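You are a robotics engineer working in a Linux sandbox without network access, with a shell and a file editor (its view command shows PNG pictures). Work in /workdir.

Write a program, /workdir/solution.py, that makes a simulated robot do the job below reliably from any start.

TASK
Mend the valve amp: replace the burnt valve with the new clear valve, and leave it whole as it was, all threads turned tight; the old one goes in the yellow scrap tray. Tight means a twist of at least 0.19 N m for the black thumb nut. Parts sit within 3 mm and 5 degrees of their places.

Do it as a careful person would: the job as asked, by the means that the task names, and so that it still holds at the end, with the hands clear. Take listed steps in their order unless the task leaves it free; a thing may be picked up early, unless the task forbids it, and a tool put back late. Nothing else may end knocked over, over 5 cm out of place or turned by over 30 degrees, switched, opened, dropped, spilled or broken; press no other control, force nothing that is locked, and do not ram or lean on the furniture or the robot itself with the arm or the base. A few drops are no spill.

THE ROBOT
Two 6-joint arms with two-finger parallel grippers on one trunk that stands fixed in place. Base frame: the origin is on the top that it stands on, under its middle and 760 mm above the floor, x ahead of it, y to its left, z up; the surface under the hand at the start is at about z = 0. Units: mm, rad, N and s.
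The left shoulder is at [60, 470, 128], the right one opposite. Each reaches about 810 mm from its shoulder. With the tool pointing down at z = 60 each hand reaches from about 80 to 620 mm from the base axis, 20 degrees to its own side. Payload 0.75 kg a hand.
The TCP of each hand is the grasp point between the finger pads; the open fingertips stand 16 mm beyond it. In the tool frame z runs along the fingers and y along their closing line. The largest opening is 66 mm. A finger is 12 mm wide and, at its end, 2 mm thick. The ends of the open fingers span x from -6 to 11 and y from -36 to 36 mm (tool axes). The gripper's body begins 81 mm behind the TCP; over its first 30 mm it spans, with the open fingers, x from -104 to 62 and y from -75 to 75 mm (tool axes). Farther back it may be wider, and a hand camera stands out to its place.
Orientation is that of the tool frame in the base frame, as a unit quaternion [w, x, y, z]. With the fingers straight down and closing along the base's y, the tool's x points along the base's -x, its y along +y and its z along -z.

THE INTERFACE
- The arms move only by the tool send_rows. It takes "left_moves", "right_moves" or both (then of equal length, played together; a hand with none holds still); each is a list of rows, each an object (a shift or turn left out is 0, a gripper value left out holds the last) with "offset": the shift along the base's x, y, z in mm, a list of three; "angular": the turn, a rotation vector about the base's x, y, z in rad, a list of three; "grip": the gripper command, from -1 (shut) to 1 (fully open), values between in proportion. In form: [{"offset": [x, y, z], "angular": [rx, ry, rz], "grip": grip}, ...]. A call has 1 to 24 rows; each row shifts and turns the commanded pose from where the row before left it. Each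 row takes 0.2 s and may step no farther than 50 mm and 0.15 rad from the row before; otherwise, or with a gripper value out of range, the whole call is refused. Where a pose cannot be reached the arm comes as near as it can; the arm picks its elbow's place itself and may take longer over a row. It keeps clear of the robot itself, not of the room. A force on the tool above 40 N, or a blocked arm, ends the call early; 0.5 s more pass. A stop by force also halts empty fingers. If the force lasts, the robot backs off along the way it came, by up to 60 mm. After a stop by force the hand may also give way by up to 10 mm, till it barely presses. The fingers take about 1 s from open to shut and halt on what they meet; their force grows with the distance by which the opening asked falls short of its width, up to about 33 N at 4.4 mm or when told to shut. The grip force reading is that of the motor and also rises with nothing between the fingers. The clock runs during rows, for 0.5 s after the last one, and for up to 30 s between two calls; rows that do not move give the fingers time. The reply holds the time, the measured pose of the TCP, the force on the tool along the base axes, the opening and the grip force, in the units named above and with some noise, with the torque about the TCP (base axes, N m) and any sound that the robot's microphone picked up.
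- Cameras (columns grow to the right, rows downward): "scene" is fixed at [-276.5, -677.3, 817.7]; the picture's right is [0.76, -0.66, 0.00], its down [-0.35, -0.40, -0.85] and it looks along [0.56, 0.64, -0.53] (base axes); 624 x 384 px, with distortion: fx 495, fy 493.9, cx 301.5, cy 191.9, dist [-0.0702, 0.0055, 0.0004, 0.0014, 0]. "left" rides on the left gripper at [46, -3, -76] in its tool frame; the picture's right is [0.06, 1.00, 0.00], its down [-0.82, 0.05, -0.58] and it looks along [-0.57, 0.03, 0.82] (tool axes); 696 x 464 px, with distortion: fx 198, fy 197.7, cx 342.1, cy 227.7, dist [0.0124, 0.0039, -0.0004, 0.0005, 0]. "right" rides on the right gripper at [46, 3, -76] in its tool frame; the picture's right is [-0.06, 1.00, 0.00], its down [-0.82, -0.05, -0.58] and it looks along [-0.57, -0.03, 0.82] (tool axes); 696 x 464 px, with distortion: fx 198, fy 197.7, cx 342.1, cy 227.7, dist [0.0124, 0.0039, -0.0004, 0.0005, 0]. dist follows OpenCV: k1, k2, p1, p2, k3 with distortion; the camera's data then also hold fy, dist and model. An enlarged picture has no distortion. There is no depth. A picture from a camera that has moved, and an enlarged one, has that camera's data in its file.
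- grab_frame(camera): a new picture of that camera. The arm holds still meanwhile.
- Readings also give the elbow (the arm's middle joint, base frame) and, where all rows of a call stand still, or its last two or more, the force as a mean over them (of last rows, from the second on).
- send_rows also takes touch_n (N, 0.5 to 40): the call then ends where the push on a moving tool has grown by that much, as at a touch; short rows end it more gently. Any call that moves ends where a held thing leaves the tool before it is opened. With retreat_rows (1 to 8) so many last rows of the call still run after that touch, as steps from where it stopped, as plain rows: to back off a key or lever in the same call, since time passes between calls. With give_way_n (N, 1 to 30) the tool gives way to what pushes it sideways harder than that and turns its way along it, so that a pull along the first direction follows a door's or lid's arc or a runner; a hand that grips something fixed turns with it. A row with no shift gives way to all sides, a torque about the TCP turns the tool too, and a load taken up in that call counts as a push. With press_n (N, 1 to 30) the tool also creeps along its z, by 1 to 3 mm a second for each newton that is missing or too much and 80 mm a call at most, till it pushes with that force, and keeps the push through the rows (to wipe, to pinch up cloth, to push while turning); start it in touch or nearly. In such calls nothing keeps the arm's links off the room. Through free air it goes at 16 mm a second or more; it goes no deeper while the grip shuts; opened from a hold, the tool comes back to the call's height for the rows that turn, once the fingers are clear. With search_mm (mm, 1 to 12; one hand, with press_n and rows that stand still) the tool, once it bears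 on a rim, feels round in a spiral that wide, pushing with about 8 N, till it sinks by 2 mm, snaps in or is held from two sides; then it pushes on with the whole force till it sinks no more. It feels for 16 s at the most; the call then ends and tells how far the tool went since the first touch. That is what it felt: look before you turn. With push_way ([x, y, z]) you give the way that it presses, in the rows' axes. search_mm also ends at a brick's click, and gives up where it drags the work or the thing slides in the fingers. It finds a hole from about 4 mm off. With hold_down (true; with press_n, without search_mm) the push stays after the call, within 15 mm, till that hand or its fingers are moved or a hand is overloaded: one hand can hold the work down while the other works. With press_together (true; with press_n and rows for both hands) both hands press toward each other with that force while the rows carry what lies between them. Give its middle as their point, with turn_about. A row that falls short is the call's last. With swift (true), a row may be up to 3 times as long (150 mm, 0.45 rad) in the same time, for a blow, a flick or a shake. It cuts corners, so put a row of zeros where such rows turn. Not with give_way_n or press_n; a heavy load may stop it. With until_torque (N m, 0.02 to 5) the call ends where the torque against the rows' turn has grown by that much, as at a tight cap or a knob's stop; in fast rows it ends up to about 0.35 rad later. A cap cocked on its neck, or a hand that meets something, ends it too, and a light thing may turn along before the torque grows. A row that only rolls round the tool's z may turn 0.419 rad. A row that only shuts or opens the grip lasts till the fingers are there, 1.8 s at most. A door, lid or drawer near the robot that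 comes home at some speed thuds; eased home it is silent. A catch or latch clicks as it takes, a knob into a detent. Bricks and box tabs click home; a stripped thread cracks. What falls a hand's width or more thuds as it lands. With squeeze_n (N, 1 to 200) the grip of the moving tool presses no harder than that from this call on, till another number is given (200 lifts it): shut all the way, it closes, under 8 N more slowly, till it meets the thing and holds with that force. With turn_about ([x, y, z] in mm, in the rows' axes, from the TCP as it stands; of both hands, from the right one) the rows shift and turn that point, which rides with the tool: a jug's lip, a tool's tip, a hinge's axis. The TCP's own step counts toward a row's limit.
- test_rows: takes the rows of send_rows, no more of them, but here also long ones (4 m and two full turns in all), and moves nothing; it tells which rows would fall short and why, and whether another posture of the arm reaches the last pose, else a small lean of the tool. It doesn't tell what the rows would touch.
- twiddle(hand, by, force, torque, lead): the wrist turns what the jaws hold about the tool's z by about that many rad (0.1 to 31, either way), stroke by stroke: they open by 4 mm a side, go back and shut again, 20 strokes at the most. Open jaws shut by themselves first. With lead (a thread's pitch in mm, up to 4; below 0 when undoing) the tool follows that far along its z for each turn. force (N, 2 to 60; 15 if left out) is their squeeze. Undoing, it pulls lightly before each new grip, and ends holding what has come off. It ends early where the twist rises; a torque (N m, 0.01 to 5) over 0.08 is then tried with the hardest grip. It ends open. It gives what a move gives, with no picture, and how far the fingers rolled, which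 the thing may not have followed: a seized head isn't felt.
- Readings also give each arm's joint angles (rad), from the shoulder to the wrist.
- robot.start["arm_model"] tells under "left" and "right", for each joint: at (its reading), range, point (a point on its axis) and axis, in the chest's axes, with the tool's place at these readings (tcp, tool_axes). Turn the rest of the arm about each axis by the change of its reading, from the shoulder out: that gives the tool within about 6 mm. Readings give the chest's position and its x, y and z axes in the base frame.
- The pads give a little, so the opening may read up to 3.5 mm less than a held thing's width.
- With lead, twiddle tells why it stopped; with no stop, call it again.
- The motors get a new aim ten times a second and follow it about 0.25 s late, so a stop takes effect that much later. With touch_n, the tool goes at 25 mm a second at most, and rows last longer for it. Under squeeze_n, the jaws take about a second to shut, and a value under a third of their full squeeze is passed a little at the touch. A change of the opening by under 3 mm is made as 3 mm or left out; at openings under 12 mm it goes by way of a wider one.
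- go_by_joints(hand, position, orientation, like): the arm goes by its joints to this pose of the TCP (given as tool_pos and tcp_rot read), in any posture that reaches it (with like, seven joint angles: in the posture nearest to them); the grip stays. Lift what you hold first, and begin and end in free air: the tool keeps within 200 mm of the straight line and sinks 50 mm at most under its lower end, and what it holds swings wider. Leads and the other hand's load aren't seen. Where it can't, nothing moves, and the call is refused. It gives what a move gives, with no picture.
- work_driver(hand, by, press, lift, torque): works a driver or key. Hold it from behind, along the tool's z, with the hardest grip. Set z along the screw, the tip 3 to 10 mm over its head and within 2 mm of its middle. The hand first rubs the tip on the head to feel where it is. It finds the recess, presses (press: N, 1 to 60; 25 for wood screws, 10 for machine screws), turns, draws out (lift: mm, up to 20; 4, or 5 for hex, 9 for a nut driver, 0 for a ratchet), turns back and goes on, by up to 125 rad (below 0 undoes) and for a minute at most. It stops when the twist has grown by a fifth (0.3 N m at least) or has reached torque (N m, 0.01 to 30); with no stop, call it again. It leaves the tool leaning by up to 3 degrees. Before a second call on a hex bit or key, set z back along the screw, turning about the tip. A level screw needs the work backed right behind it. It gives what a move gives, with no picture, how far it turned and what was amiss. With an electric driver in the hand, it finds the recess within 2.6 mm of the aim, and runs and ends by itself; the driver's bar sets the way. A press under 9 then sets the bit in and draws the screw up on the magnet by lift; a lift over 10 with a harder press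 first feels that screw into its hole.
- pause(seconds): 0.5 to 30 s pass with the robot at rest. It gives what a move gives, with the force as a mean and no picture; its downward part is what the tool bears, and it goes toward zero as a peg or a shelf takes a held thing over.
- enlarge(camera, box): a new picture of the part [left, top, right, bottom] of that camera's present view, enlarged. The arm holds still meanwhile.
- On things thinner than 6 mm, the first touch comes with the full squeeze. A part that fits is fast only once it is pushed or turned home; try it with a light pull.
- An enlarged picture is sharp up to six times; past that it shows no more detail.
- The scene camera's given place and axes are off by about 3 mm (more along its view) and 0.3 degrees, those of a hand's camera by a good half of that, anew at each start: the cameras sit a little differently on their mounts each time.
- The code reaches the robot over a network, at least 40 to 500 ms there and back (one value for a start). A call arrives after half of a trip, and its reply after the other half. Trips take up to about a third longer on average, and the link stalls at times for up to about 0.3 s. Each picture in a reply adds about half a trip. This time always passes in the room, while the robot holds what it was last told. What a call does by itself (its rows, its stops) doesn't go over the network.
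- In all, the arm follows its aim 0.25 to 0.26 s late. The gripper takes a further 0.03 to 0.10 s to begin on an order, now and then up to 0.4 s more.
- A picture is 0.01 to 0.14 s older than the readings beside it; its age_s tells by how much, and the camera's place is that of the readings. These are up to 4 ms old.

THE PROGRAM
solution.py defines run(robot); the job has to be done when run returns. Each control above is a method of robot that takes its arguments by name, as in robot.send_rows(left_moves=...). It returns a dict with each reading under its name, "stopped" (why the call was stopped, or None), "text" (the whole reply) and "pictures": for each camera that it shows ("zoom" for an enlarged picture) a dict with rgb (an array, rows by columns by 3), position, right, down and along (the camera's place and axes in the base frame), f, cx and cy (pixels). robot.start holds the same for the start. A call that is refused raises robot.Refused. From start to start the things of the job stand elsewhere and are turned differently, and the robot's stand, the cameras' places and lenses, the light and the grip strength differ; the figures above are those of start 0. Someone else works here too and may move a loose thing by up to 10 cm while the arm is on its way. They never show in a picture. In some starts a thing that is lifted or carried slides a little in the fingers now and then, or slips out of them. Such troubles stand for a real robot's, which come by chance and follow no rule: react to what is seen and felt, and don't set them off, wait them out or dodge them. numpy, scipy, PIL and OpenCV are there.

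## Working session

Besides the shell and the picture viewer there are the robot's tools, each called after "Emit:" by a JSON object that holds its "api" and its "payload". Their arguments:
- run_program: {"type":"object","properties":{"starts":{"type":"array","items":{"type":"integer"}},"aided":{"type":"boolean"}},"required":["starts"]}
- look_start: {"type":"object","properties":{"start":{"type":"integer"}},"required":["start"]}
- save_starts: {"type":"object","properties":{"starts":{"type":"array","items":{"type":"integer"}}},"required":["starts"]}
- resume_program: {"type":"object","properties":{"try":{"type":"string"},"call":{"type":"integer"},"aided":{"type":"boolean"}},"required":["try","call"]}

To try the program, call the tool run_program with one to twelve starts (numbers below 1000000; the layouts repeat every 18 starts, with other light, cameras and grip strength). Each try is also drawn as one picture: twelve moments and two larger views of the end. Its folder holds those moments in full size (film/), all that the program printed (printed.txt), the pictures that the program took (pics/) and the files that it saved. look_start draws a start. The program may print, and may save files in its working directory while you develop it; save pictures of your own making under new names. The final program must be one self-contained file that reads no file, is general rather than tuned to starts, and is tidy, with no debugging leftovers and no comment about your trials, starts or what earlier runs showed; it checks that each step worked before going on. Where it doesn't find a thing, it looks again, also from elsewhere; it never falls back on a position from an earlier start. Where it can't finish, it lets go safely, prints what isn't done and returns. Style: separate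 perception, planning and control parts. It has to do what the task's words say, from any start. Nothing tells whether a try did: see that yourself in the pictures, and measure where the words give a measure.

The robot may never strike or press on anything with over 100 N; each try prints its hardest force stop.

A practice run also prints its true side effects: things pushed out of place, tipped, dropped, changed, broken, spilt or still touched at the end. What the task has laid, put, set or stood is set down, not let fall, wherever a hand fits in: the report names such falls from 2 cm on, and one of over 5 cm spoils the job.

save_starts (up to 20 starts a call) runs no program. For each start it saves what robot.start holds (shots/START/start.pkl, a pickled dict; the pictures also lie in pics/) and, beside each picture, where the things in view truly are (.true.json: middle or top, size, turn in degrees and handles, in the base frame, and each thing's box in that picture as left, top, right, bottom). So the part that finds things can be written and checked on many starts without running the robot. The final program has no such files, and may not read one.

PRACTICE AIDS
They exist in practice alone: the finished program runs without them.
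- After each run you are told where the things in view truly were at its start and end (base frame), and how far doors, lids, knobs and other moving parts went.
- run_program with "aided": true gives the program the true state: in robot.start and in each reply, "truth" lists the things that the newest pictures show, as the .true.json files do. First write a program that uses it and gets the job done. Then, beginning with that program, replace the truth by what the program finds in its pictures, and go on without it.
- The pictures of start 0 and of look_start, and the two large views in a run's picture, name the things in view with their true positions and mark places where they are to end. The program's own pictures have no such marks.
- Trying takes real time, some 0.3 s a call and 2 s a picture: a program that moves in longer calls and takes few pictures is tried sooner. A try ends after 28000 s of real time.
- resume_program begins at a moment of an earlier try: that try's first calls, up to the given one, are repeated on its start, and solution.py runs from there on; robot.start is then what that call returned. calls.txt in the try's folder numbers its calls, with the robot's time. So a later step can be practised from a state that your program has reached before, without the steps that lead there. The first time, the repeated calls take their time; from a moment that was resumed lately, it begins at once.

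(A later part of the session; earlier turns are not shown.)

```bash
cd /workdir && cat src/p4_planning.py src/p5_control.py
```

```text
# ======================================================================================
# Planning
# ======================================================================================

FINGER_REACH = 15.7


class Hold:
    """How a kind of part is held: the TCP's height on it, its width there, the opening before, the squeeze."""

    def __init__(self, height, width, opening, squeeze, depth, yaws):
        self.height, self.width, self.opening, self.squeeze = height, width, opening, squeeze
        self.depth, self.yaws = depth, np.radians(yaws)


NUT_HOLD = Hold(19.0, 2 * NUT_RADIUS - 1, 40, 22, 0.0, range(0, 360, 15))
GUARD_HOLD = Hold(5.5, 2 * GUARD_HALF[0], 66, 28, GUARD_DEPTH, (-90, 90))
VALVE_HOLD = Hold(52.0, 2 * GLASS_RADIUS - 1, 46, 200, PIN_LENGTH, range(0, 360, 15))


def hand_distance(points, opening):
    """How far each point (tool frame) lies from the fingers, the gripper's body and the camera."""
    x, y, z = points[:, 0], abs(points[:, 1]), points[:, 2]
    back = FINGER_REACH - z
    finger = np.max([-back, opening / 2 - y, 0.9 * (y - opening / 2 - 3 - 0.45 * back),
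                     abs(x - 2.5) - 8.5 - 0.25 * back], axis=0)
    body = np.max([z + 81, -104 - x, x - 62, y - 75], axis=0)
    camera = np.max([z + 60, abs(x - 50) - 25, y - 25], axis=0)
    return np.min([finger, body, camera], axis=0)


class Planner:
    """Chooses grasps, parking places and ways that the arm can reach and that keep the hand clear."""

    ROOM = 12.0

    def __init__(self, bench):
        self.bench, self.chain = bench, bench.chain

    def hold(self, body):
        return NUT_HOLD if body.solids is NUT else GUARD_HOLD if body.solids is GUARD else VALVE_HOLD

    def bearing(self, point):
        """The heading from the shoulder to a point."""
        x, y = point[:2] - self.chain.shoulder[:2]
        return np.arctan2(y, x)

    def joints(self, pose):
        """The joint readings for a pose that the arm reaches with some height to spare, or None."""
        joints = self.bench.joints_for(pose, self.chain.zero)
        if joints is None:
            return None
        joints[5] = wrap(joints[5])
        spare = self.bench.joints_for(raised(pose, 12), joints)
        return joints if self.chain.allows(joints) and self.chain.allows(spare) else None

    def within_reach(self, pose):
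        """The pose, leaning outward as little as it takes for the arm to reach it."""
        axis = np.cross(heading_way(self.bearing(pose[:3, 3])), UP)
        for lean in np.radians(range(0, 51, 3)):
            leaning = moved(pose, np.r_[0, 0, 0, axis * lean])
            if self.joints(leaning) is not None:
                return leaning
        raise Trouble("a place is out of the arm's reach")

    def obstacles(self, *ignored):
        layout = self.bench.layout(self.bench.state)
        return np.vstack([apply(layout[body][0], solid.skin) for body in self.bench.parts
                          if body not in ignored and body.parent is not self.bench.hand
                          for solid in body.solids if solid.planes is not None])

    def fence(self):
        """Points a little beyond the board's far side, where other things may stand."""
        board = self.bench.pose(self.bench.board)
        side = np.sign(board[:2, 0] @ (board[:2, 3] - self.chain.shoulder[:2]))
        return apply(board, [(side * (MAT_HALF[0] + 30), y, z) for y in range(-300, 301, 15) for z in (60, 110, 160)])

    def best(self, poses, opening, obstacles):
        """Of these poses, the reachable one with room for the hand and the least turned wrist, and its room."""
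        points, rated = np.vstack([obstacles, self.fence()]), []
        for pose in poses:
            room = min(hand_distance(apply(inverse(pose), points), opening).min(), self.ROOM)
            rated.append((abs(wrap(yaw_of(pose) - self.bearing(pose[:3, 3]))) - room, room, pose))
        for _, room, pose in sorted(rated, key=lambda rating: rating[0]):
            if self.joints(raised(pose, 30)) is not None:
                return pose, room
        return None, -np.inf

    def grasps(self, body, pose):
        hold = self.hold(body)
        return [pose @ pointing_down((0, 0, hold.height), yaw) for yaw in hold.yaws]

    def grasp(self, body, pose=None):
        """The hand's pose for taking a part that lies where it is, or at the given pose."""
        pose = self.bench.pose(body) if pose is None else pose
        grasp, room = self.best(self.grasps(body, pose), self.hold(body).opening, self.obstacles(body))
        if room < -8:
            raise Trouble(f"the hand can't get at the {body.name}")
        return grasp

    def carrying(self, body, pose):
        """The hand's pose that puts the held part at this pose."""
        return pose @ inverse(self.bench.pose(body, self.bench.hand))

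    def turned(self, body, pose, yaw):
        """The pose of a round held part, turned about its axis so that the hand has this heading."""
        return pose @ upright((0, 0, 0), yaw - yaw_of(self.carrying(body, pose)))

    def parking(self, body):
        """A free place on the mat, and the hand's pose there: the guard's next to the amp, others far from it."""
        bench, hold = self.bench, self.hold(body)
        board, amp = bench.pose(bench.board), bench.pose(bench.amp)[:3, 3]
        obstacles = self.obstacles(body)
        others, skin = cKDTree(obstacles[:, :2]), np.vstack([solid.skin for solid in body.solids])
        rows = np.arange(30 - MAT_HALF[1], MAT_HALF[1] - 29.9, 5)
        if body is bench.guard:
            places = [board @ upright((0, y, hold.depth), np.pi / 2) for y in rows]
            places.sort(key=lambda place: norm(place[:3, 3] - amp))
        else:
            places = [board @ shift(x, y, hold.depth) for x in np.arange(-60, 61, 5) for y in rows[::-3]]
            places.sort(key=lambda place: 0.3 * norm(place[:3, 3] - self.chain.shoulder) - norm(place[:3, 3] - amp))
        for place in places:
            if norm(place[:2, 3] - self.chain.shoulder[:2]) > 185 and others.query(apply(place, skin)[:, :2])[0].min() > 25:
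                pose, room = self.best(self.grasps(body, place), hold.opening, obstacles)
                if room >= self.ROOM:
                    return place, pose
        raise Trouble(f"there is no free place for the {body.name}")

    def laying(self, valve):
        """The hand's poses that stand a held valve's foot in the tray and then let the valve swing down flat."""
        tray = self.bench.pose(self.bench.tray)
        length = norm(apply(self.bench.pose(valve, self.bench.hand), (0, 0, -PIN_LENGTH)))
        points, rated = self.obstacles(valve, self.bench.tray), []
        for lean in np.radians([20, 30, 40, 50]):
            for turn in np.radians(range(-60, 61, 15)):
                yaw = self.bearing(tray[:3, 3]) + turn
                foot = tray[:3, 3] + 30 * heading_way(yaw) + TRAY_FLOOR * UP
                poses = [pointing_down(foot + length * (np.cos(t) * UP - np.sin(t) * heading_way(yaw))
                                       + 2 * np.sin(t) * UP, yaw, lean) for t in np.linspace(lean, 72 * DEG, 12)]
                room = min(hand_distance(apply(inverse(pose), points), VALVE_HOLD.opening).min() for pose in poses)
                rated.append((abs(turn) + 3 * lean - min(room, self.ROOM) / 2, poses))
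        for _, poses in sorted(rated, key=lambda rating: rating[0]):
            if all(self.joints(pose) is not None for pose in (raised(poses[0], 50), poses[-1])):
                return poses
        raise Trouble("the tray is out of the arm's reach")

    def transit_height(self):
        held = [self.hold(body) for body in self.bench.parts if body.parent is self.bench.hand]
        hanging = max([FINGER_REACH] + [hold.height + hold.depth for hold in held])
        return MAT_HEIGHT + STUD_HEIGHT + 25 + hanging

    def over(self, pose):
        return raised(pose, max(self.transit_height() - pose[2, 3], 0))

    def way(self, *corners):
        """Poses along straight lines through the corners; those between may lean to stay within reach."""
        poses = []
        for start, end in zip(corners, corners[1:]):
            step = gap(start, end)
            count = int(np.ceil(max(norm(step[:3]) / 32, norm(step[3:]) / 0.12, 0.01)))
            poses += [self.within_reach(moved(start, step * k / count)) for k in range(1, count + 1)]
        return poses

    def view(self, point, height, yaw=None):
        """A pose at this height from which the camera has the point in full view, above the fingers."""
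        yaw = self.bearing(point) if yaw is None else yaw
        for back in (0.05, 0.2, 0.35, 0.5):
            pose = pointing_down((*(point - back * (height - point[2]) * heading_way(yaw))[:2], height), yaw)
            if self.joints(pose) is not None:
                return pose
        return self.within_reach(pose)


# ======================================================================================
# Control
# ======================================================================================

class Arm:
    """Moves one hand to true poses, by way of the bench's estimate of the reading errors.

    A joint comes to rest off its order: by its sag, and by its play in the direction that it last went.
    """

    PLAY = np.array([4.5, 8.5, 8.0, 2.5, 2.0, 3.0]) * 1e-3
    STIFFNESS = np.array([120, 345, 245, np.inf, np.inf, np.inf])
    WRIST_RANGE = 2.85
    CAMERA_SHIFT = shift(-2.8)

    def __init__(self, robot, side):
        self.robot, self.side, self.chain = robot, side, Chain(robot.start, side)
        self.command = self.read_pose(robot.start)
        mount = inverse(self.command) @ Picture(robot.start["pictures"][side]).pose
        self.bench = Bench(self.chain, self.CAMERA_SHIFT @ mount)
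        self.sag, self.way, self.trim = np.zeros((3, 6))
        self.take(robot.start)

    def read_pose(self, reply):
        return quaternion_frame(reply[self.side + "_tcp_rot"], reply[self.side + "_tool_pos"])

    def take(self, reply):
        rough = np.array(reply[self.side + "_joint angles"])[self.chain.live]
        joints = self.chain.solve(self.read_pose(reply), rough)
        self.reply, self.opening = reply, reply[self.side + "_opening"]
        self.bench.follow(rough if joints is None else joints, self.opening)

    @property
    def joints(self):
        return self.bench.joints

    @property
    def pose(self):
        return self.bench.pose(self.bench.hand)

    @property
    def twist(self):
        """The torque against a roll that tightens, friction included."""
        return -self.command[:3, 2] @ self.reply[self.side + "_torque"]

    def sync(self):
        """Orders the present pose outright, so that the order is known exactly. Needs free air."""
        self.command = self.chain.forward(self.joints)[0]
        self.take(self.robot.go_by_joints(hand=self.side, position=self.command[:3, 3].tolist(),
                                          orientation=quaternion_of(self.command).tolist(),
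                                          like=list(self.reply[self.side + "_joint angles"])))
        self.way = np.zeros(6)
        self.sag = self.lag()

    def lag(self):
        orders = self.chain.solve(self.command, self.joints)
        return self.sag if orders is None else orders - self.joints

    def rows_to(self, orders, least=1):
        rows, last = [], self.command
        for joints in orders:
            pose = self.chain.forward(joints)[0]
            step, last = gap(last, pose), pose
            count = int(np.ceil(max(norm(step[:3]) / 48, norm(step[3:]) / 0.145, least)))
            rows += [{"offset": (step[:3] / count).tolist(), "angular": (step[3:] / count).tolist()}] * count
        return rows

    def send(self, rows, **options):
        """Plays the rows; True if they ran to their end."""
        for first in range(0, len(rows), 24):
            batch = rows[first:first + 24]
            self.take(self.robot.send_rows(**{self.side + "_moves": batch}, **options))
            if self.reply["stopped"]:
                self.command = self.read_pose(self.reply)
                return False
            for row in batch:
                self.command = moved(self.command, np.r_[row.get("offset", (0, 0, 0)), row.get("angular", (0, 0, 0))])
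        return True

    def follow(self, poses, free=True):
        """Goes through these poses. In free air, the miss at the end teaches the joints' sag."""
        orders, joints, anchor = [], self.joints, self.joints
        for pose in poses:
            joints = self.bench.joints_for(pose, joints)
            if not self.chain.allows(joints):
                raise Trouble("a pose is out of the arm's reach")
            going = abs(joints - anchor) > 1e-3
            self.way, anchor = np.where(going, np.sign(joints - anchor), self.way), np.where(going, joints, anchor)
            orders.append(joints + self.sag + self.way * self.PLAY)
        before, self.trim = self.joints, np.zeros(6)
        if not self.send(self.rows_to(orders, 2 / len(orders))):
            return False
        if free:
            miss = self.lag() - self.sag - self.way * self.PLAY
            stuck = abs(self.joints - before) < 1.5e-3
            gain = np.where(stuck, miss * self.way > 0, 0.5 + 0.4 * (norm(self.joints - before) > 0.2))
            self.sag = self.sag + gain * miss
        return True

    def glide(self, goal, step, free=True):
        """Goes straight to the goal, by this many mm a row."""
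        start = self.pose
        way = gap(start, goal)
        count = int(np.ceil(max(norm(way[:3]) / step, norm(way[3:]) / 0.1, 1)))
        return self.follow([moved(start, way * k / count) for k in range(1, count + 1)], free)

    def miss(self, goal, point):
        """How far a point of the tool lies beside its place at the goal, with height and turn counted in."""
        error = gap(self.pose, goal)
        offset = apply(goal, point) - apply(self.pose, point)
        return max(norm(offset[:2]), abs(offset[2]) / 2, norm(error[3:]) * 90)

    def settle(self, goal, tolerance, point=(0, 0, 0), tries=4):
        for _ in range(tries):
            if self.miss(goal, point) < tolerance or not self.glide(goal, 8):
                break

    def bear(self, line, force):
        """Pushes down with this force (pulls up with a negative one) while keeping to the line of a pose."""
        joints = self.bench.joints_for(raised(line, self.pose[2, 3] - line[2, 3]), self.joints)
        self.trim = (self.trim + 0.8 * (joints - self.joints)) if force else np.zeros(6)
        give = self.chain.torques(joints, -force * UP) / self.STIFFNESS
        self.way = np.zeros(6)
        return self.send(self.rows_to([joints + self.sag + self.trim + give], 2))

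    def roll(self, angle, rise=0.0, step=0.41, opening=None, **options):
        """Rolls about the tool's axis, positive to tighten; an opening given is set first."""
        count = int(np.ceil(abs(angle) / step))
        rows = [{"offset": [0, 0, rise / count], "angular": (self.command[:3, 2] * angle / count).tolist()}] * count
        self.way[5] = -np.sign(angle)
        return self.send(([] if opening is None else [self.grip_row(opening)]) + rows, **options)

    def roll_to(self, wrist, **options):
        return abs(self.joints[5] - wrist) < 0.02 or self.roll(self.joints[5] - wrist, **options)

    @staticmethod
    def grip_row(opening):
        return {"grip": float(np.clip(opening / 33 - 1, -1, 1))}

    def grip(self, opening, **options):
        return self.send([self.grip_row(opening)], **options)

    def picture(self):
        self.whole = Picture(self.robot.grab_frame(camera=self.side)["pictures"][self.side])
        return self.whole

    def close_up(self, point, zoom=3.0):
        """An enlarged picture round a point of the view, of which a whole picture has just been taken."""
        half = self.whole.size / zoom / 2
        pixel = self.whole.project(apply(inverse(self.bench.pose(self.bench.camera)), point))
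        centre = np.clip(pixel, half, self.whole.size - half)
        box = [int(v) for v in (*(centre - half), *(centre + half))]
        picture = Picture(self.robot.enlarge(camera=self.side, box=box)["pictures"]["zoom"])
        picture.lens = frame(self.whole.pose[:3, :3].T @ picture.pose[:3, :3])
        return picture
```

```bash
cd /workdir && cat dev/dbg.py dev/x0.py dev/mk.sh dev/lg.sh dev/mont.py; for i in 6 7 8 9 10; do echo "--- x$i"; cat dev/x$i.py; done
```

```text
# ---------------------------------------------------------------- development only
import pickle, base64, zlib, time
from PIL import Image
np.set_printoptions(precision=2,suppress=True,linewidth=170)
class Log:
    f=None; n=0; pics=0; calls=[]
def log(*a):
    if Log.f is None: Log.f=open('log.txt','w')
    print(*a,file=Log.f,flush=True)
def six(T): return np.r_[T[:3,3],np.degrees(rotvec(T[:3,:3]))]
def tsix(T): return np.r_[T[:3,3],np.degrees(rotvec(T[:3,:3]@pointing_down((0,0,0),yaw_of(T))[:3,:3].T))[:2],np.degrees(yaw_of(T))]
def dsix(d): return np.r_[d[:3],np.degrees(d[3:])]
class Spy:
    def __init__(s,robot,first=0): s.r=robot; s.start=robot.start; s.Refused=robot.Refused; Log.n=first; s.truth=robot.start.get('truth')
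    def __getattr__(s,name):
        f=getattr(s.r,name)
        def call(**k):
            r=f(**k); Log.n+=1
            Log.calls.append((name,k,{x:y for x,y in r.items() if x not in('pictures','text','truth')}))
            if r.get('truth'): s.truth=r['truth']
            if name not in('grab_frame','enlarge'):
                a={x:(y if not x.endswith('_moves') else '%d rows sum %s g %s'%(len(y),np.sum([w.get('offset',[0,0,0]) for w in y],0).round(1),y[-1].get('grip'))) for x,y in k.items()}
                side='right' if 'right_moves' in k or k.get('hand')=='right' else 'left'
                extra=[l for l in r['text'].split('\n') if not l.split(':')[0].strip() in r or l.startswith('stopped')]
                log('#%d'%Log.n,name,a,'t',r.get('t'),'p',r.get(side+'_tool_pos'),'F',r.get(side+'_wrist_force'),'T',r.get(side+'_torque'),'op',r.get(side+'_opening'),r.get(side+'_grip_force'),'STOP' if r['stopped'] else '',r['stopped'] or '',{x:y for x,y in r.items() if x not in KNOWN and not x.startswith(('left_','right_','left joints','right joints'))} or '')
                if name!='send_rows' or r['stopped'] or any(x in k for x in('press_n','search_mm')) or 'sound' in r['text']: log('   TEXT',[l for l in r['text'].split('\n') if not l.startswith(('left_','right_','chest','t:','left joints','right joints')) or 'left_mean' in l])
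            return r
        return call
KNOWN={'stopped','text','t','chest position','chest axes','pictures','truth','taken'}
def draw(fit,fn,k=1):
    im=np.clip(fit.picture.rgb,0,255).astype(np.uint8)
    if k!=1: im=cv2.resize(im,None,fx=k,fy=k,interpolation=cv2.INTER_CUBIC)
    lay=fit.world.layout(fit.state)
    for e in fit.edges:
        err,_,noise=fit.misfit(e,lay); uv=e.pixels+err[:,None]*e.normals
        for a,g in zip(uv,e.found&(abs(err)<2*noise)):
            x,y=np.round((a+.5)*k-.5).astype(int); im[max(y,0):y+2,max(x,0):x+2]=(0,255,0) if g else (255,0,255)
    Image.fromarray(im).save(fn)
def keep(obj,fn):
    pickle.dump(obj,open(fn,'wb'))
def pack(o,seen=None):
    """plain data for checkpoints"""
    return zlib.compress(pickle.dumps(o))
def world_data(w):
    return dict(state=w.state.copy(),cov=w.cov.copy(),joints=w.joints.copy(),opening=w.opening,chain=dict(w.chain.__dict__),
        bodies=[(b.name,b.parent.name if b.parent else None,b.seat.copy(),bool(b.solids)) for b in w.bodies])
def shape_of(name): return dict(board=BOARD,amp=AMP,guard=GUARD,nut=NUT,valve=VALVE,tray=TRAY).get(name.split()[-1].rstrip('0123456789'),[])
def world_from(d):
    c=Chain.__new__(Chain); c.__dict__.update(d['chain']); w=World(c,np.eye(4)); w.joints=d['joints']; w.opening=d['opening']
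    for name,par,seat,has in d['bodies'][2:]: w.add(name,shape_of(name) if has else [],None,seat,np.zeros(6))
    by={b.name:b for b in w.bodies}
    for name,par,seat,has in d['bodies']: by[name].parent=by.get(par); by[name].seat=seat
    w.state=d['state'].copy(); w.cov=d['cov'].copy(); w.by=by
    return w
def save_look(world,pic,tag=''):
    name='L%03d%s'%(Log.n,tag)
    Image.fromarray(pic.rgb.astype(np.uint8)).save(name+'.png',compress_level=1)
    keep(dict(world=world_data(world),pic={k:v for k,v in pic.__dict__.items() if k!='rgb'}),name+'.pkl')
    return name
def load_look(name):
    d=pickle.load(open(name+'.pkl','rb')); p=Picture.__new__(Picture); p.__dict__.update(d['pic']); p.rgb=np.array(Image.open(name+'.png').convert('RGB'),np.float32)
    return world_from(d['world']),p
def sd(a,b,c,d=0,e=0,f=0): return np.array([a,b,c,d*DEG,e*DEG,f*DEG])
class X:
    def __init__(s,robot,ck=None):
        s.robot=Spy(robot,ck['n'] if ck else 0)
        if ck:
            s.arm=a=Arm.__new__(Arm); a.robot=s.robot; a.side='left'; a.world=world_from(ck['world']); a.chain=a.world.chain; a.lag=ck['lag']; a.mount=ck['mount']; a.aim=ck.get('aim',np.eye(3))
            if 'left_tool_pos' in robot.start: a.take(robot.start)
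            else: a.take(ck['reply'])
        else:
            s.arm=a=Arm(s.robot,'left'); w=a.world
            board=w.add('board',BOARD,None,shift(265,150,11),sd(4,4,2,.1,.1,1))
            amp=w.add('amp',AMP,board,np.eye(4),sd(4,4,.1,.03,.03,1))
            guard=w.add('guard',GUARD,amp,shift(-25,0,GUARD_HEIGHT),sd(.4,.4,.1,.1,.05,.2))
            for i in(0,1): w.add('nut%d'%i,NUT,amp,shift(*STUDS[i],GUARD_HEIGHT),sd(.1,.1,.1))
            for i in(0,1): w.add('valve%d'%i,VALVE,amp,shift(*SOCKETS[i],SOCKET_HEIGHT),sd(.1,.1,.1))
            w.add('valve2',VALVE,board,shift(*BLOCK_AT,14),sd(.5,.5,.1))
            w.add('tray',TRAY,board,shift(44,-232,0),sd(4,4,.1,0,0,2))
        s.w=a.world; s.b={b.name:b for b in s.w.bodies}
    def ck(s):
        keep(dict(n=Log.n,world=world_data(s.w),lag=s.arm.lag,mount=s.arm.mount,aim=s.arm.aim,reply={k:v for k,v in s.arm.reply.items() if k!='pictures'}),'ck%03d.pkl'%Log.n); log('CHECKPOINT',Log.n)
    def P(s,n): return s.w.pose(s.b[n])
    def look(s,doubt=2,box=None,use=True):
        pic=s.arm.picture() if box is None else s.arm.close_up(s.whole,box)
        if box is None: s.whole=pic
        name=save_look(s.w,pic); h0=inverse(s.P('amp'))@s.arm.pose
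        fit=Fit(s.w,pic).track(doubt*DEG); draw(fit,name+'_o.png')
        if use: fit.accept()
        log('#%d look'%Log.n,{b.name:'%d/%.2f'%fit.agreement(b) for b in s.w.bodies if fit.agreement(b)[0]},'hand',tsix(s.arm.pose),'corr',dsix(gap(h0,inverse(s.P('amp'))@s.arm.pose)))
    def settle(s,goal,n=3,tol=.4):
        for i in range(n):
            e=gap(s.arm.pose,goal); 
            if norm(e[:3])<tol and norm(e[3:])<.01: return
            s.arm.move(goal,least=2)
        log('   err',dsix(gap(s.arm.pose,goal)))
    def go(s,p,yaw,lean=0,n=0,**k):
        g=pointing_down(p,yaw*DEG,lean*DEG); r=s.arm.move(g,**k)
        if n: s.settle(g,n)
        return r
    def truth(s,*names):
        for t in (s.robot.truth or []):
            if any(n in t['name'] for n in names): log('   TRUTH',{k:v for k,v in t.items() if k in('name','centre','yaw','tilt','now','foot_top_z')})
    def scene(s,tag,box=(170,150,380,340)):
        r=s.robot.enlarge(camera='scene',box=list(box)); Image.fromarray(r['pictures']['zoom']['rgb']).save('S%03d%s.png'%(Log.n,tag))
    def roll(s,angle,rise=0,step=.4,**k):
        n=int(np.ceil(abs(angle)/step)); ax=s.arm.aim[:,2]
        return s.arm.send([{'offset':[0,0,rise/n],'angular':(ax*angle/n).tolist()}]*n,**k)
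    def rel(s,a,b): return six(inverse(s.P(b))@s.P(a))
    Z=(226,100,458,255)
    def hold(s,n,T): return T@inverse(s.P(n))@s.arm.pose
    def bring(s,n,par,seat,k=3,**o):
        g=s.hold(n,s.P(par)@seat); s.arm.move(g,**o)
        if k: s.settle(g,k)
    def bear(s,goal,dz,gain=1.3):
        e=gap(s.arm.pose,goal); r=s.arm.send([{'offset':[e[0]*gain/2,e[1]*gain/2,dz/2],'angular':(e[3:]*.4).tolist()}]*2); s.arm.lag[:]=0
        log('   bear err',dsix(gap(s.arm.pose,goal)))
    def load(s,F):
        a=s.arm; q=a.world.joints; pose,tw=a.chain.forward(q); tw[:3]+=np.cross(tw[3:].T,pose[:3,3]).T
        dq=tw[:3].T@np.array([0,0,-F])*1e-3/np.array([120,345,245,1e9,1e9,1e9]); d=gap(pose,a.chain.forward(q+dq)[0])
        a.send([{'offset':(d[:3]/3).tolist(),'angular':(d[3:]/3).tolist()}]*3)
#!/bin/bash
# mk.sh EXPERIMENT [checkpoint.pkl]
cd /workdir
cat src/p*.py dev/dbg.py dev/x0.py > solution.py
if [ -n "$2" ]; then python - "$2" >> solution.py <<'P'
import sys,base64,zlib
print("CK=pickle.loads(zlib.decompress(base64.b64decode('%s')))"%base64.b64encode(zlib.compress(open(sys.argv[1],'rb').read())).decode())
P
else echo "CK=None" >> solution.py; fi
cat dev/$1.py >> solution.py
cat src/p*.py dev/dbg.py dev/x0.py > dev/S.py
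python -m py_compile solution.py
#!/bin/bash
# compact log
sed -e "s/send_rows {'left_moves': //; s/ rows sum / r /; s/ g None//; s/'//g; s/   TRUTH {name: /   T /; s/, foot_top_z.*//; s/  */ /g" /workdir/runs/$1/log.txt | cut -c1-${2:-260}
import sys
from PIL import Image, ImageDraw
out=sys.argv[1]; cols=int(sys.argv[2]); fs=sys.argv[3:]
ims=[Image.open(f).convert('RGB') for f in fs]
w=max(i.width for i in ims); h=max(i.height for i in ims)
W=Image.new('RGB',(w*cols,h*((len(ims)+cols-1)//cols)))
for k,i in enumerate(ims):
    ImageDraw.Draw(i).text((3,3),fs[k].split('/')[-1],fill=(0,255,0))
    W.paste(i,((k%cols)*w,(k//cols)*h))
W.save(out)
--- x6
def run(robot):
    x=X(robot,CK); a=x.arm; w=x.w; b=x.b
    x.go((240,114,190),-45); x.look(2,use=False); x.scene('a',(200,180,304,244)); x.scene('b',(200,215,304,279))
    x.go((245,114,225),-66); x.look(2); x.go((285,20,225),-66,20); x.look(3)
    T=np.array([309.,-80,15]); h=np.array([np.cos(66*DEG),-np.sin(66*DEG),0]); up=np.array([0,0,1.])
    L=a.pose[2,3]-x.P('valve0')[2,3]; log('valve in hand',x.rel('valve0','hand')); L=52+11
    C=T+h*30
    x.go(C-h*22+up*110,-66,20); x.look(2); x.look(1,box=(200,80,490,273),use=False)
    a.grip(0,squeeze_n=8)
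    def arc(t): return C+L*(-h*np.sin(t)+up*np.cos(t))+up*4*np.sin(t)
    x.go(arc(20*DEG)+up*8,-66,20,n=1,step=10); x.look(1,use=False); x.truth('burnt','tray'); x.scene('',(260,230,400,330))
    for t in(20,35,50,62,72):
        x.go(arc(t*DEG)-up*2,-66,20,step=4); x.look(1,use=False); x.truth('burnt','tray')
    x.scene('',(260,230,400,330)); x.ck()
    a.grip(45); x.truth('burnt','tray'); a.move(shift(*(up*60-h*20))@a.pose); x.look(1,use=False); x.truth('burnt','tray')
    w.hand_over(b['valve0'],b['board'],sd(2,2,2)); b['valve0'].solids=[]
    x.go((280,0,225),-66,20); x.go((240,114,230),-45); x.look(3); x.go((250,104,170),-45); x.look(2); x.look(1,box=(270,60,420,160),use=False); x.ck()
    x.go((240,114,230),-45); x.go((225,10,225),-72,5); x.look(2); x.go((220,-35,170),-72); x.look(2); x.look(1,box=(226,66,458,221),use=False)
    v=x.P('valve2')[:3,3]; x.go(v+(0,0,95),-45,n=1); x.look(2); x.look(1,box=(226,66,458,221),use=False); v=x.P('valve2')[:3,3]
    x.go(v+(0,0,52),-45,n=2,step=8); x.look(1); x.ck()
    a.grip(0,squeeze_n=200); x.look(1); x.look(1,box=x.Z,use=False); w.hand_over(b['valve2'],w.hand,sd(.5,.5,.5,1,1,1)); x.truth('clear')
    a.move(shift(z=20)@a.pose,step=3); x.look(1); x.truth('clear'); a.move(shift(z=40)@a.pose); x.look(1); x.look(1,box=x.Z,use=False); x.scene('a',(240,245,344,309)); x.truth('clear'); x.ck()
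--- x7
def run(robot):
    x=X(robot,CK); a=x.arm; w=x.w; b=x.b
    w.loosen(b['valve2'],sd(1,1,1,1,1,0)); x.look(1.5); x.look(1,box=x.Z); log('in hand',x.rel('valve2','hand'))
    x.go((205,-15,215),-45); x.look(2); x.go((205,60,235),-45); x.go((240,114,235),-45); x.look(2)
    yaw=yaw_of(inverse(x.P('amp'))@x.P('valve2')); log('yaw',yaw/DEG)
    S=lambda dz,dx=0,dy=0: upright((SOCKETS[0][0]+dx,SOCKETS[0][1]+dy,SOCKET_HEIGHT+dz),yaw)
    x.bring('valve2','amp',S(50),1); x.look(2); x.look(1,box=(226,66,458,221)); log('rel',x.rel('valve2','amp'))
    x.bring('valve2','amp',S(17),2,step=8); x.look(1); x.look(1,box=(226,66,458,221)); log('rel',x.rel('valve2','amp'),x.rel('valve2','hand')); x.truth('clear')
    x.bring('valve2','amp',S(15),2,step=8); x.look(1); log('rel',x.rel('valve2','amp')); x.ck()
    for dz in(9,5,1):
        x.bring('valve2','amp',S(dz),0,step=1.5,touch_n=8); x.look(1); log('rel',x.rel('valve2','amp')); x.truth('clear','red')
    for p in(8,14,20,27):
        a.send([{}]*10,press_n=p); x.look(1); log('rel',x.rel('valve2','amp'),x.rel('valve2','hand')); x.truth('clear','red')
    x.ck()
    for i in range(3):
        a.send([{'offset':[0,0,2]}]*4); log('rel',x.rel('valve2','amp')); x.truth('clear')
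--- x8
def run(robot):
    x=X(robot,CK); a=x.arm; w=x.w; b=x.b
    yaw=yaw_of(inverse(x.P('amp'))@x.P('valve2'))
    S=lambda dz,dx=0,dy=0: upright((SOCKETS[0][0]+dx,SOCKETS[0][1]+dy,SOCKET_HEIGHT+dz),yaw)
    x.bring('valve2','amp',S(6),0,step=1.5); g=x.hold('valve2',x.P('amp')@S(0))
    for i in range(14):
        x.bear(g,-3)
        if a.force[2]>29: break
    x.look(1); log('rel',x.rel('valve2','amp'),x.rel('valve2','hand')); x.truth('clear','red')
    for i in range(12):
        x.bear(g,4)
        if a.force[2]<-5: break
    x.truth('clear'); x.bear(g,-4); a.grip(46); x.truth('clear'); w.hand_over(b['valve2'],b['amp'],sd(.3,.3,1,.5,.5,0)); x.look(1); log('rel',x.rel('valve2','amp'))
    a.move(shift(z=60)@a.pose,step=8); x.look(1.5); x.look(1,box=(226,66,458,221)); log('rel',x.rel('valve2','amp')); x.go((240,150,235),-45); x.look(2); x.truth('clear'); x.ck()
    x.go((240,250,235),-20); x.look(2); x.go((250,344,200),0); x.look(2); x.go((255,344,120),0); x.look(2); log('guard',six(x.P('guard')))
    G=x.P('guard'); gy=yaw_of(G)/DEG-90; log(gy); a.grip(66); x.go(G[:3,3]+(0,0,35),gy,n=1); x.look(2); G=x.P('guard'); log('guard',six(G))
    x.go(G[:3,3]+(0,0,5),gy,n=2,step=6); x.look(1); x.truth('guard'); x.ck()
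    a.grip(0,squeeze_n=25); x.look(1); w.hand_over(b['guard'],w.hand,sd(.5,.5,.5,1,1,1)); log(x.rel('guard','hand'))
    a.move(shift(z=20)@a.pose,step=3); x.look(1); x.go((260,345,220),0); x.look(2); x.go((240,150,215),-90); x.look(2); log('rel',x.rel('guard','amp'))
    G=lambda dz: shift(-25,0,GUARD_HEIGHT+dz)
    x.bring('guard','amp',G(30),1); x.look(1.5); log('rel',x.rel('guard','amp')); x.truth('guard')
    x.bring('guard','amp',G(18),2,step=6); x.look(1); log('rel',x.rel('guard','amp')); x.truth('guard'); x.look(1,box=(280,0,410,87),use=False); x.look(1,box=(280,290,410,377),use=False); x.scene('',(170,170,330,270)); x.ck()
--- x9
def run(robot):
    x=X(robot,CK); a=x.arm; w=x.w; b=x.b
    G=lambda dz: shift(-25,0,GUARD_HEIGHT+dz)
    w.loosen(b['guard'],sd(.5,.5,.5,1,1,1)); x.look(1.5); x.bring('guard','amp',G(17),2); x.look(1); log('rel',x.rel('guard','amp'))
    for dz in(12,8,0,-2):
        x.bring('guard','amp',G(dz),0,step=2); w.loosen(b['guard'],sd(.3,.3,.3,.5,.5,.5)); x.look(1); log('rel',x.rel('guard','amp')); x.truth('guard')
    a.grip(66); w.hand_over(b['guard'],b['amp'],sd(1,1,1,.5,.5,.5)); a.move(shift(z=60)@a.pose,step=10); x.look(2); log('rel',x.rel('guard','amp')); x.truth('guard'); x.ck()
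    x.go((240,300,215),-60); x.look(2); x.go((250,409,150),-60); w.loosen(b['nut0'],sd(2,2,0));w.loosen(b['nut1'],sd(2,2,0)); x.look(2); x.look(1,box=(226,66,458,221)); log(six(x.P('nut0')),six(x.P('nut1')))
    a.grip(40); n=x.P('nut0')[:3,3]; x.go(n+(0,0,45),-60,n=1); x.look(2); x.look(1,box=(226,66,458,221)); n=x.P('nut0')[:3,3]; log(n); x.truth('nut')
    x.go(n+(0,0,18),-60,n=2,step=6); x.look(1); a.grip(0,squeeze_n=20); w.hand_over(b['nut0'],w.hand,sd(1.5,1.5,1,2,2,0)); x.look(1.5); x.look(1,box=x.Z); log(x.rel('nut0','hand'))
    a.move(shift(z=20)@a.pose,step=4); x.go((240,409,215),-60); x.look(2); x.go((240,242,215),30); x.look(2); a.sync()
    N=lambda dz,dx=0,dy=0: upright((-25+dx,92+dy,STUD_HEIGHT+dz),yaw_of(inverse(x.P('amp'))@x.P('nut0')))
    x.bring('nut0','amp',N(20),1); w.loosen(b['nut0'],sd(.5,.5,.5,1,1,0)); x.look(1.5); x.look(1,box=x.Z); log('rel',x.rel('nut0','amp'),x.rel('nut0','hand')); x.truth('nut')
    x.bring('nut0','amp',N(3),3,step=5); x.look(1); x.look(1,box=x.Z); log('rel',x.rel('nut0','amp')); x.truth('nut'); x.ck()
    for dz in(-2,-6,-8):
        x.bring('nut0','amp',N(dz),0,step=1.5); log('rel',x.rel('nut0','amp')); x.truth('nut')
    x.look(1); x.ck(); x.load(3); a.grip(0,squeeze_n=10)
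    for i in range(3):
        x.roll(1.2,-.2); log('rel',x.rel('nut0','amp')); x.look(1,use=False); x.truth('nut')
    x.ck()
--- x10
def run(robot):
    x=X(robot,CK); a=x.arm; w=x.w; b=x.b
    x.load(-4)
    w.hand_over(b['nut0'],b['amp'],sd(.3,.3,1))
    for i in range(9):
        a.grip(34); x.roll(w.joints[5]-2.6,0); log('J6',w.joints[5],'hand',x.rel('hand','amp'))
        a.grip(0,squeeze_n=8); q=w.joints[5]
        ok=x.roll(5.2,-.83,until_torque=.1); log('turned',q-w.joints[5],'hand',x.rel('hand','amp')); x.look(1,use=False); x.truth('nut')
        if not ok or i==4: x.ck()
        if not ok: break
    a.grip(0,squeeze_n=200)
    for i in range(14):
        q=w.joints[5]; x.roll(.04); log('turned',q-w.joints[5], a.torque@a.aim[:,2])
        if abs(a.torque[2])>.4: break
    x.ck()
```

```bash
cd /workdir && for i in 1 2 3 4 5; do echo "--- x$i"; cat dev/x$i.py; done; ls runs; ls runs/020_start0 | head -30; ls shots/0 shots/0/pics
```

```text
--- x1
def run(robot):
    x=X(robot); a=x.arm
    x.go((250,150,290),-10); x.look(8); x.look(2)
    x.go((240,150,260),-80); x.look(5)
    for nut in ('nut1',):
        p=x.P(nut)[:3,3]
        x.go(p+(0,0,60),-75,n=3); x.look(3)
        p=x.P(nut)[:3,3]
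        x.go(p+(0,0,36),-75,n=4); x.look(1); x.look(.7,box=(226,66,458,221))
        a.grip(40); x.look(1)
        p=x.P(nut)[:3,3]
        x.go(p+(0,0,18),-75,n=4,step=5); x.look(1); x.look(.7,box=(226,100,458,255),use=False)
        x.ck()
        a.grip(0,squeeze_n=15); x.look(1); x.look(.7,box=(226,100,458,255),use=False); x.truth('nut','amp')
        r=a.take(x.robot.twiddle(hand='left',by=-6.28,force=25,torque=.6,lead=-1.0)); x.look(1,use=False); x.look(.7,box=(226,100,458,255),use=False); x.truth('nut','amp'); x.scene('')
        log(tsix(a.pose)); x.ck()
--- x2
def run(robot):
    x=X(robot); a=x.arm; rng=np.random.default_rng(1)
    x.go((240,150,215),-75)
    c=a.chain; q0=a.world.joints.copy(); cur=np.zeros(6)
    def to(path):
        nonlocal cur
        rows=[]
        for d in path:
            s=gap(c.forward(q0+cur)[0],c.forward(q0+d)[0]); cur=np.array(d); rows.append({'offset':s[:3].tolist(),'angular':s[3:].tolist()})
        a.send(rows); D.append(('m',cur.copy(),a.world.joints-q0,a.reply['t'],np.r_[a.force,a.torque]))
    def wait(t):
        a.take(x.robot.pause(seconds=t)); D.append(('p',cur.copy(),a.world.joints-q0,a.reply['t'],np.r_[a.force,a.torque]))
    D=[]; sg=np.array([1,1,-1,1,1,1.])
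    for way,n in((1,12),(-1,20),(1,20)):
        for i in range(n):
            to([cur+way*.002*sg])
        wait(1); wait(3)
    for i in range(24):
        d=rng.uniform(-.02,.02,6); n=int(rng.choice([1,4])); to([cur+(d-cur)*(k+1)/n for k in range(n)]); wait(1)
    keep((q0,D,c.__dict__),'id.pkl')
--- x3
def run(robot):
    x=X(robot,CK); a=x.arm
    for i in range(4):
        r=a.take(x.robot.twiddle(hand='left',by=-18.85,force=20,torque=.6,lead=-1.0)); x.look(1,use=False); x.look(.7,box=(226,100,458,255),use=False); x.truth('nut','red')
        log(tsix(a.pose)); x.ck()
        if a.opening<28: break
    x.scene('')
--- x4
def run(robot):
    x=X(robot,CK); a=x.arm; w=x.w; b=x.b
    x.roll(2.9); a.grip(40)
    w.put(b['nut1'],b['amp'],shift(*STUDS[1],GUARD_HEIGHT+6),sd(.3,.3,1))
    x.look(2); p=x.P('nut1')[:3,3]; log(x.rel('nut1','amp'))
    x.go(p+(0,0,15),-70,n=3); x.look(1)
    a.grip(0,squeeze_n=20); x.look(1); w.hand_over(b['nut1'],w.hand,sd(1,1,1,2,2,0))
    for i in range(3):
        a.move(shift(z=5)@a.pose,step=2.5); x.look(1); x.truth('nut'); log(x.rel('nut1','hand'))
    a.move(shift(z=40)@a.pose); x.look(1); x.look(.7,box=x.Z); log(x.rel('nut1','hand')); x.ck()
    x.go((300,410,220),-60); x.look(2); x.go((300,410,60),-60); x.look(2); log(x.rel('nut1','hand'))
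    z=x.P('board')[2,3]; d=a.pose[2,3]-x.P('nut1')[2,3]
    x.go((300,410,z+d+8),-60,n=1); x.look(1); x.go((300,410,z+d-6),-60,step=2,touch_n=3); x.look(1); log(six(x.P('nut1'))); x.truth('nut')
    w.hand_over(b['nut1'],b['board'],sd(2,2,.1)); a.grip(40); x.go((300,410,70),-60); x.look(2); x.truth('nut'); x.go((300,410,230),-60); x.ck()
    p=x.P('nut0')[:3,3]
    x.go(p+(0,0,60),-75); x.look(3); p=x.P('nut0')[:3,3]
    x.go(p+(0,0,36),-75,n=2); x.look(1); x.roll(2.0); x.look(2); yaw=np.degrees(yaw_of(a.pose)); p=x.P('nut0')[:3,3]
    x.go(p+(0,0,18),yaw,n=4,step=5); x.look(1); x.ck()
    for i in range(9):
        a.grip(0,squeeze_n=25)
        if i==0:
            for k in range(5): x.roll(-.1,step=.05)
            x.roll(-4.5,.8)
        else: x.roll(-5,.8)
        a.grip(36); x.roll(5); w.loosen(b['nut0'],sd(0,0,1)); x.look(1); log(x.rel('nut0','amp'),x.rel('hand','nut0')); x.truth('nut')
        p=x.P('nut0')[:3,3]
        if norm(a.pose[:3,3]-p-(0,0,17.5))>1.5: x.go(p+(0,0,17.5),yaw,n=2)
    x.ck()
--- x5
def run(robot):
    x=X(robot,CK); a=x.arm; w=x.w; b=x.b
    a.grip(0,squeeze_n=20); x.look(1); w.hand_over(b['nut0'],w.hand,sd(1,1,1,2,2,0))
    a.move(shift(z=15)@a.pose,step=3); a.move(shift(z=40)@a.pose); x.look(1); log(x.rel('nut0','hand'))
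    p0=a.reply['left_tool_pos']; q0=a.reply['left_tcp_rot']; a.sync(); log(p0,q0,a.reply['left_tool_pos'],a.reply['left_tcp_rot'])
    x.roll(-2.3)
    x.go((240,410,230),-60); x.look(2); x.go((240,410,60),-60); x.look(2)
    z=x.P('board')[2,3]; d=a.pose[2,3]-x.P('nut0')[2,3]
    x.go((240,410,z+d-6),-60,step=4,touch_n=3); x.look(1); log(six(x.P('nut0')))
    w.hand_over(b['nut0'],b['board'],sd(2,2,.1)); a.grip(40); x.go((240,410,70),-60); x.look(2); x.go((240,410,230),-60); a.grip(66)
    w.loosen(b['guard'],sd(1,1,0,0,0,.5))
    g=x.P('guard')[:3,3]; yaw=np.degrees(yaw_of(x.P('guard')))-90
    x.go(g+(0,60,70),yaw); x.look(2); x.look(1,box=(226,66,458,221)); x.go(g+(0,0,40),yaw); x.look(2); log(x.rel('guard','amp')); g=x.P('guard')[:3,3]
    x.go(g+(0,0,2),yaw,n=2,step=8); x.look(1); x.ck()
    a.grip(0,squeeze_n=25); x.look(1); w.hand_over(b['guard'],w.hand,sd(.5,.5,.5,1,1,1)); log(x.rel('guard','hand')); x.truth('guard','red')
    a.move(shift(z=20)@a.pose,step=3); x.look(1); log(x.rel('guard','hand')); a.move(shift(z=40)@a.pose); x.look(1); log(x.rel('guard','hand')); x.scene(''); x.truth('guard','red'); x.ck()
    x.go((260,345,220),0); x.look(3); x.go((260,345,60),0); x.look(2); log(x.rel('guard','hand'),six(x.P('guard')))
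    x.go((260,345,20),0,step=4,touch_n=3); x.look(1); log(six(x.P('guard'))); x.truth('guard')
    w.hand_over(b['guard'],b['board'],sd(2,2,.5,0,0,2)); a.grip(66); x.go((260,345,80),0); x.look(2); x.go((260,345,230),0); x.truth('guard'); x.ck()
    x.go((240,150,250),0); x.look(3); x.look(1,box=(200,60,490,253),use=False)
    x.go((240,114,200),-45); x.look(3); x.look(1,box=(226,66,458,221),use=False)
    v=x.P('valve0')[:3,3]; a.grip(46); x.go(v+(0,0,90),-45,n=1); x.look(1); v=x.P('valve0')[:3,3]
    x.go(v+(0,0,52),-45,n=2,step=8); x.look(1); x.ck()
    a.grip(0,squeeze_n=200); x.look(1); x.scene('')
    w.hand_over(b['valve0'],w.hand,sd(.5,.5,.5,1,1,1)); z0=a.pose[2,3]
    for i in range(9):
        a.send([{'offset':[0,0,2]}]*2); x.look(1,use=False); x.truth('burnt','red')
        if a.pose[2,3]>z0+14: break
    x.scene(''); x.ck()
002_start12
003_start0
004_start0
005_start1
006_start2
006_start3
006_start4
007_start5
007_start6
008_start5
008_start6
009_start0
010_start0
010_start7
011_start0
012_start0
013_start0
014_start0
015_start0
016_start0
017_start0
018_start0
019_start0
020_start0
L448.pkl
L448.png
L448_o.png
L453.pkl
L453.png
L453_o.png
L458.pkl
L458.png
L458_o.png
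L463.pkl
L463.png
L463_o.png
L468.pkl
L468.png
L468_o.png
calls.txt
ck468.pkl
ck483.pkl
film
film.png
log.txt
pics
printed.txt
solution.py
shots/0:
pics
start.pkl

shots/0/pics:
000_left.json
000_left.png
000_left.true.json
000_right.json
000_right.png
000_right.true.json
000_scene.json
000_scene.png
000_scene.true.json
```

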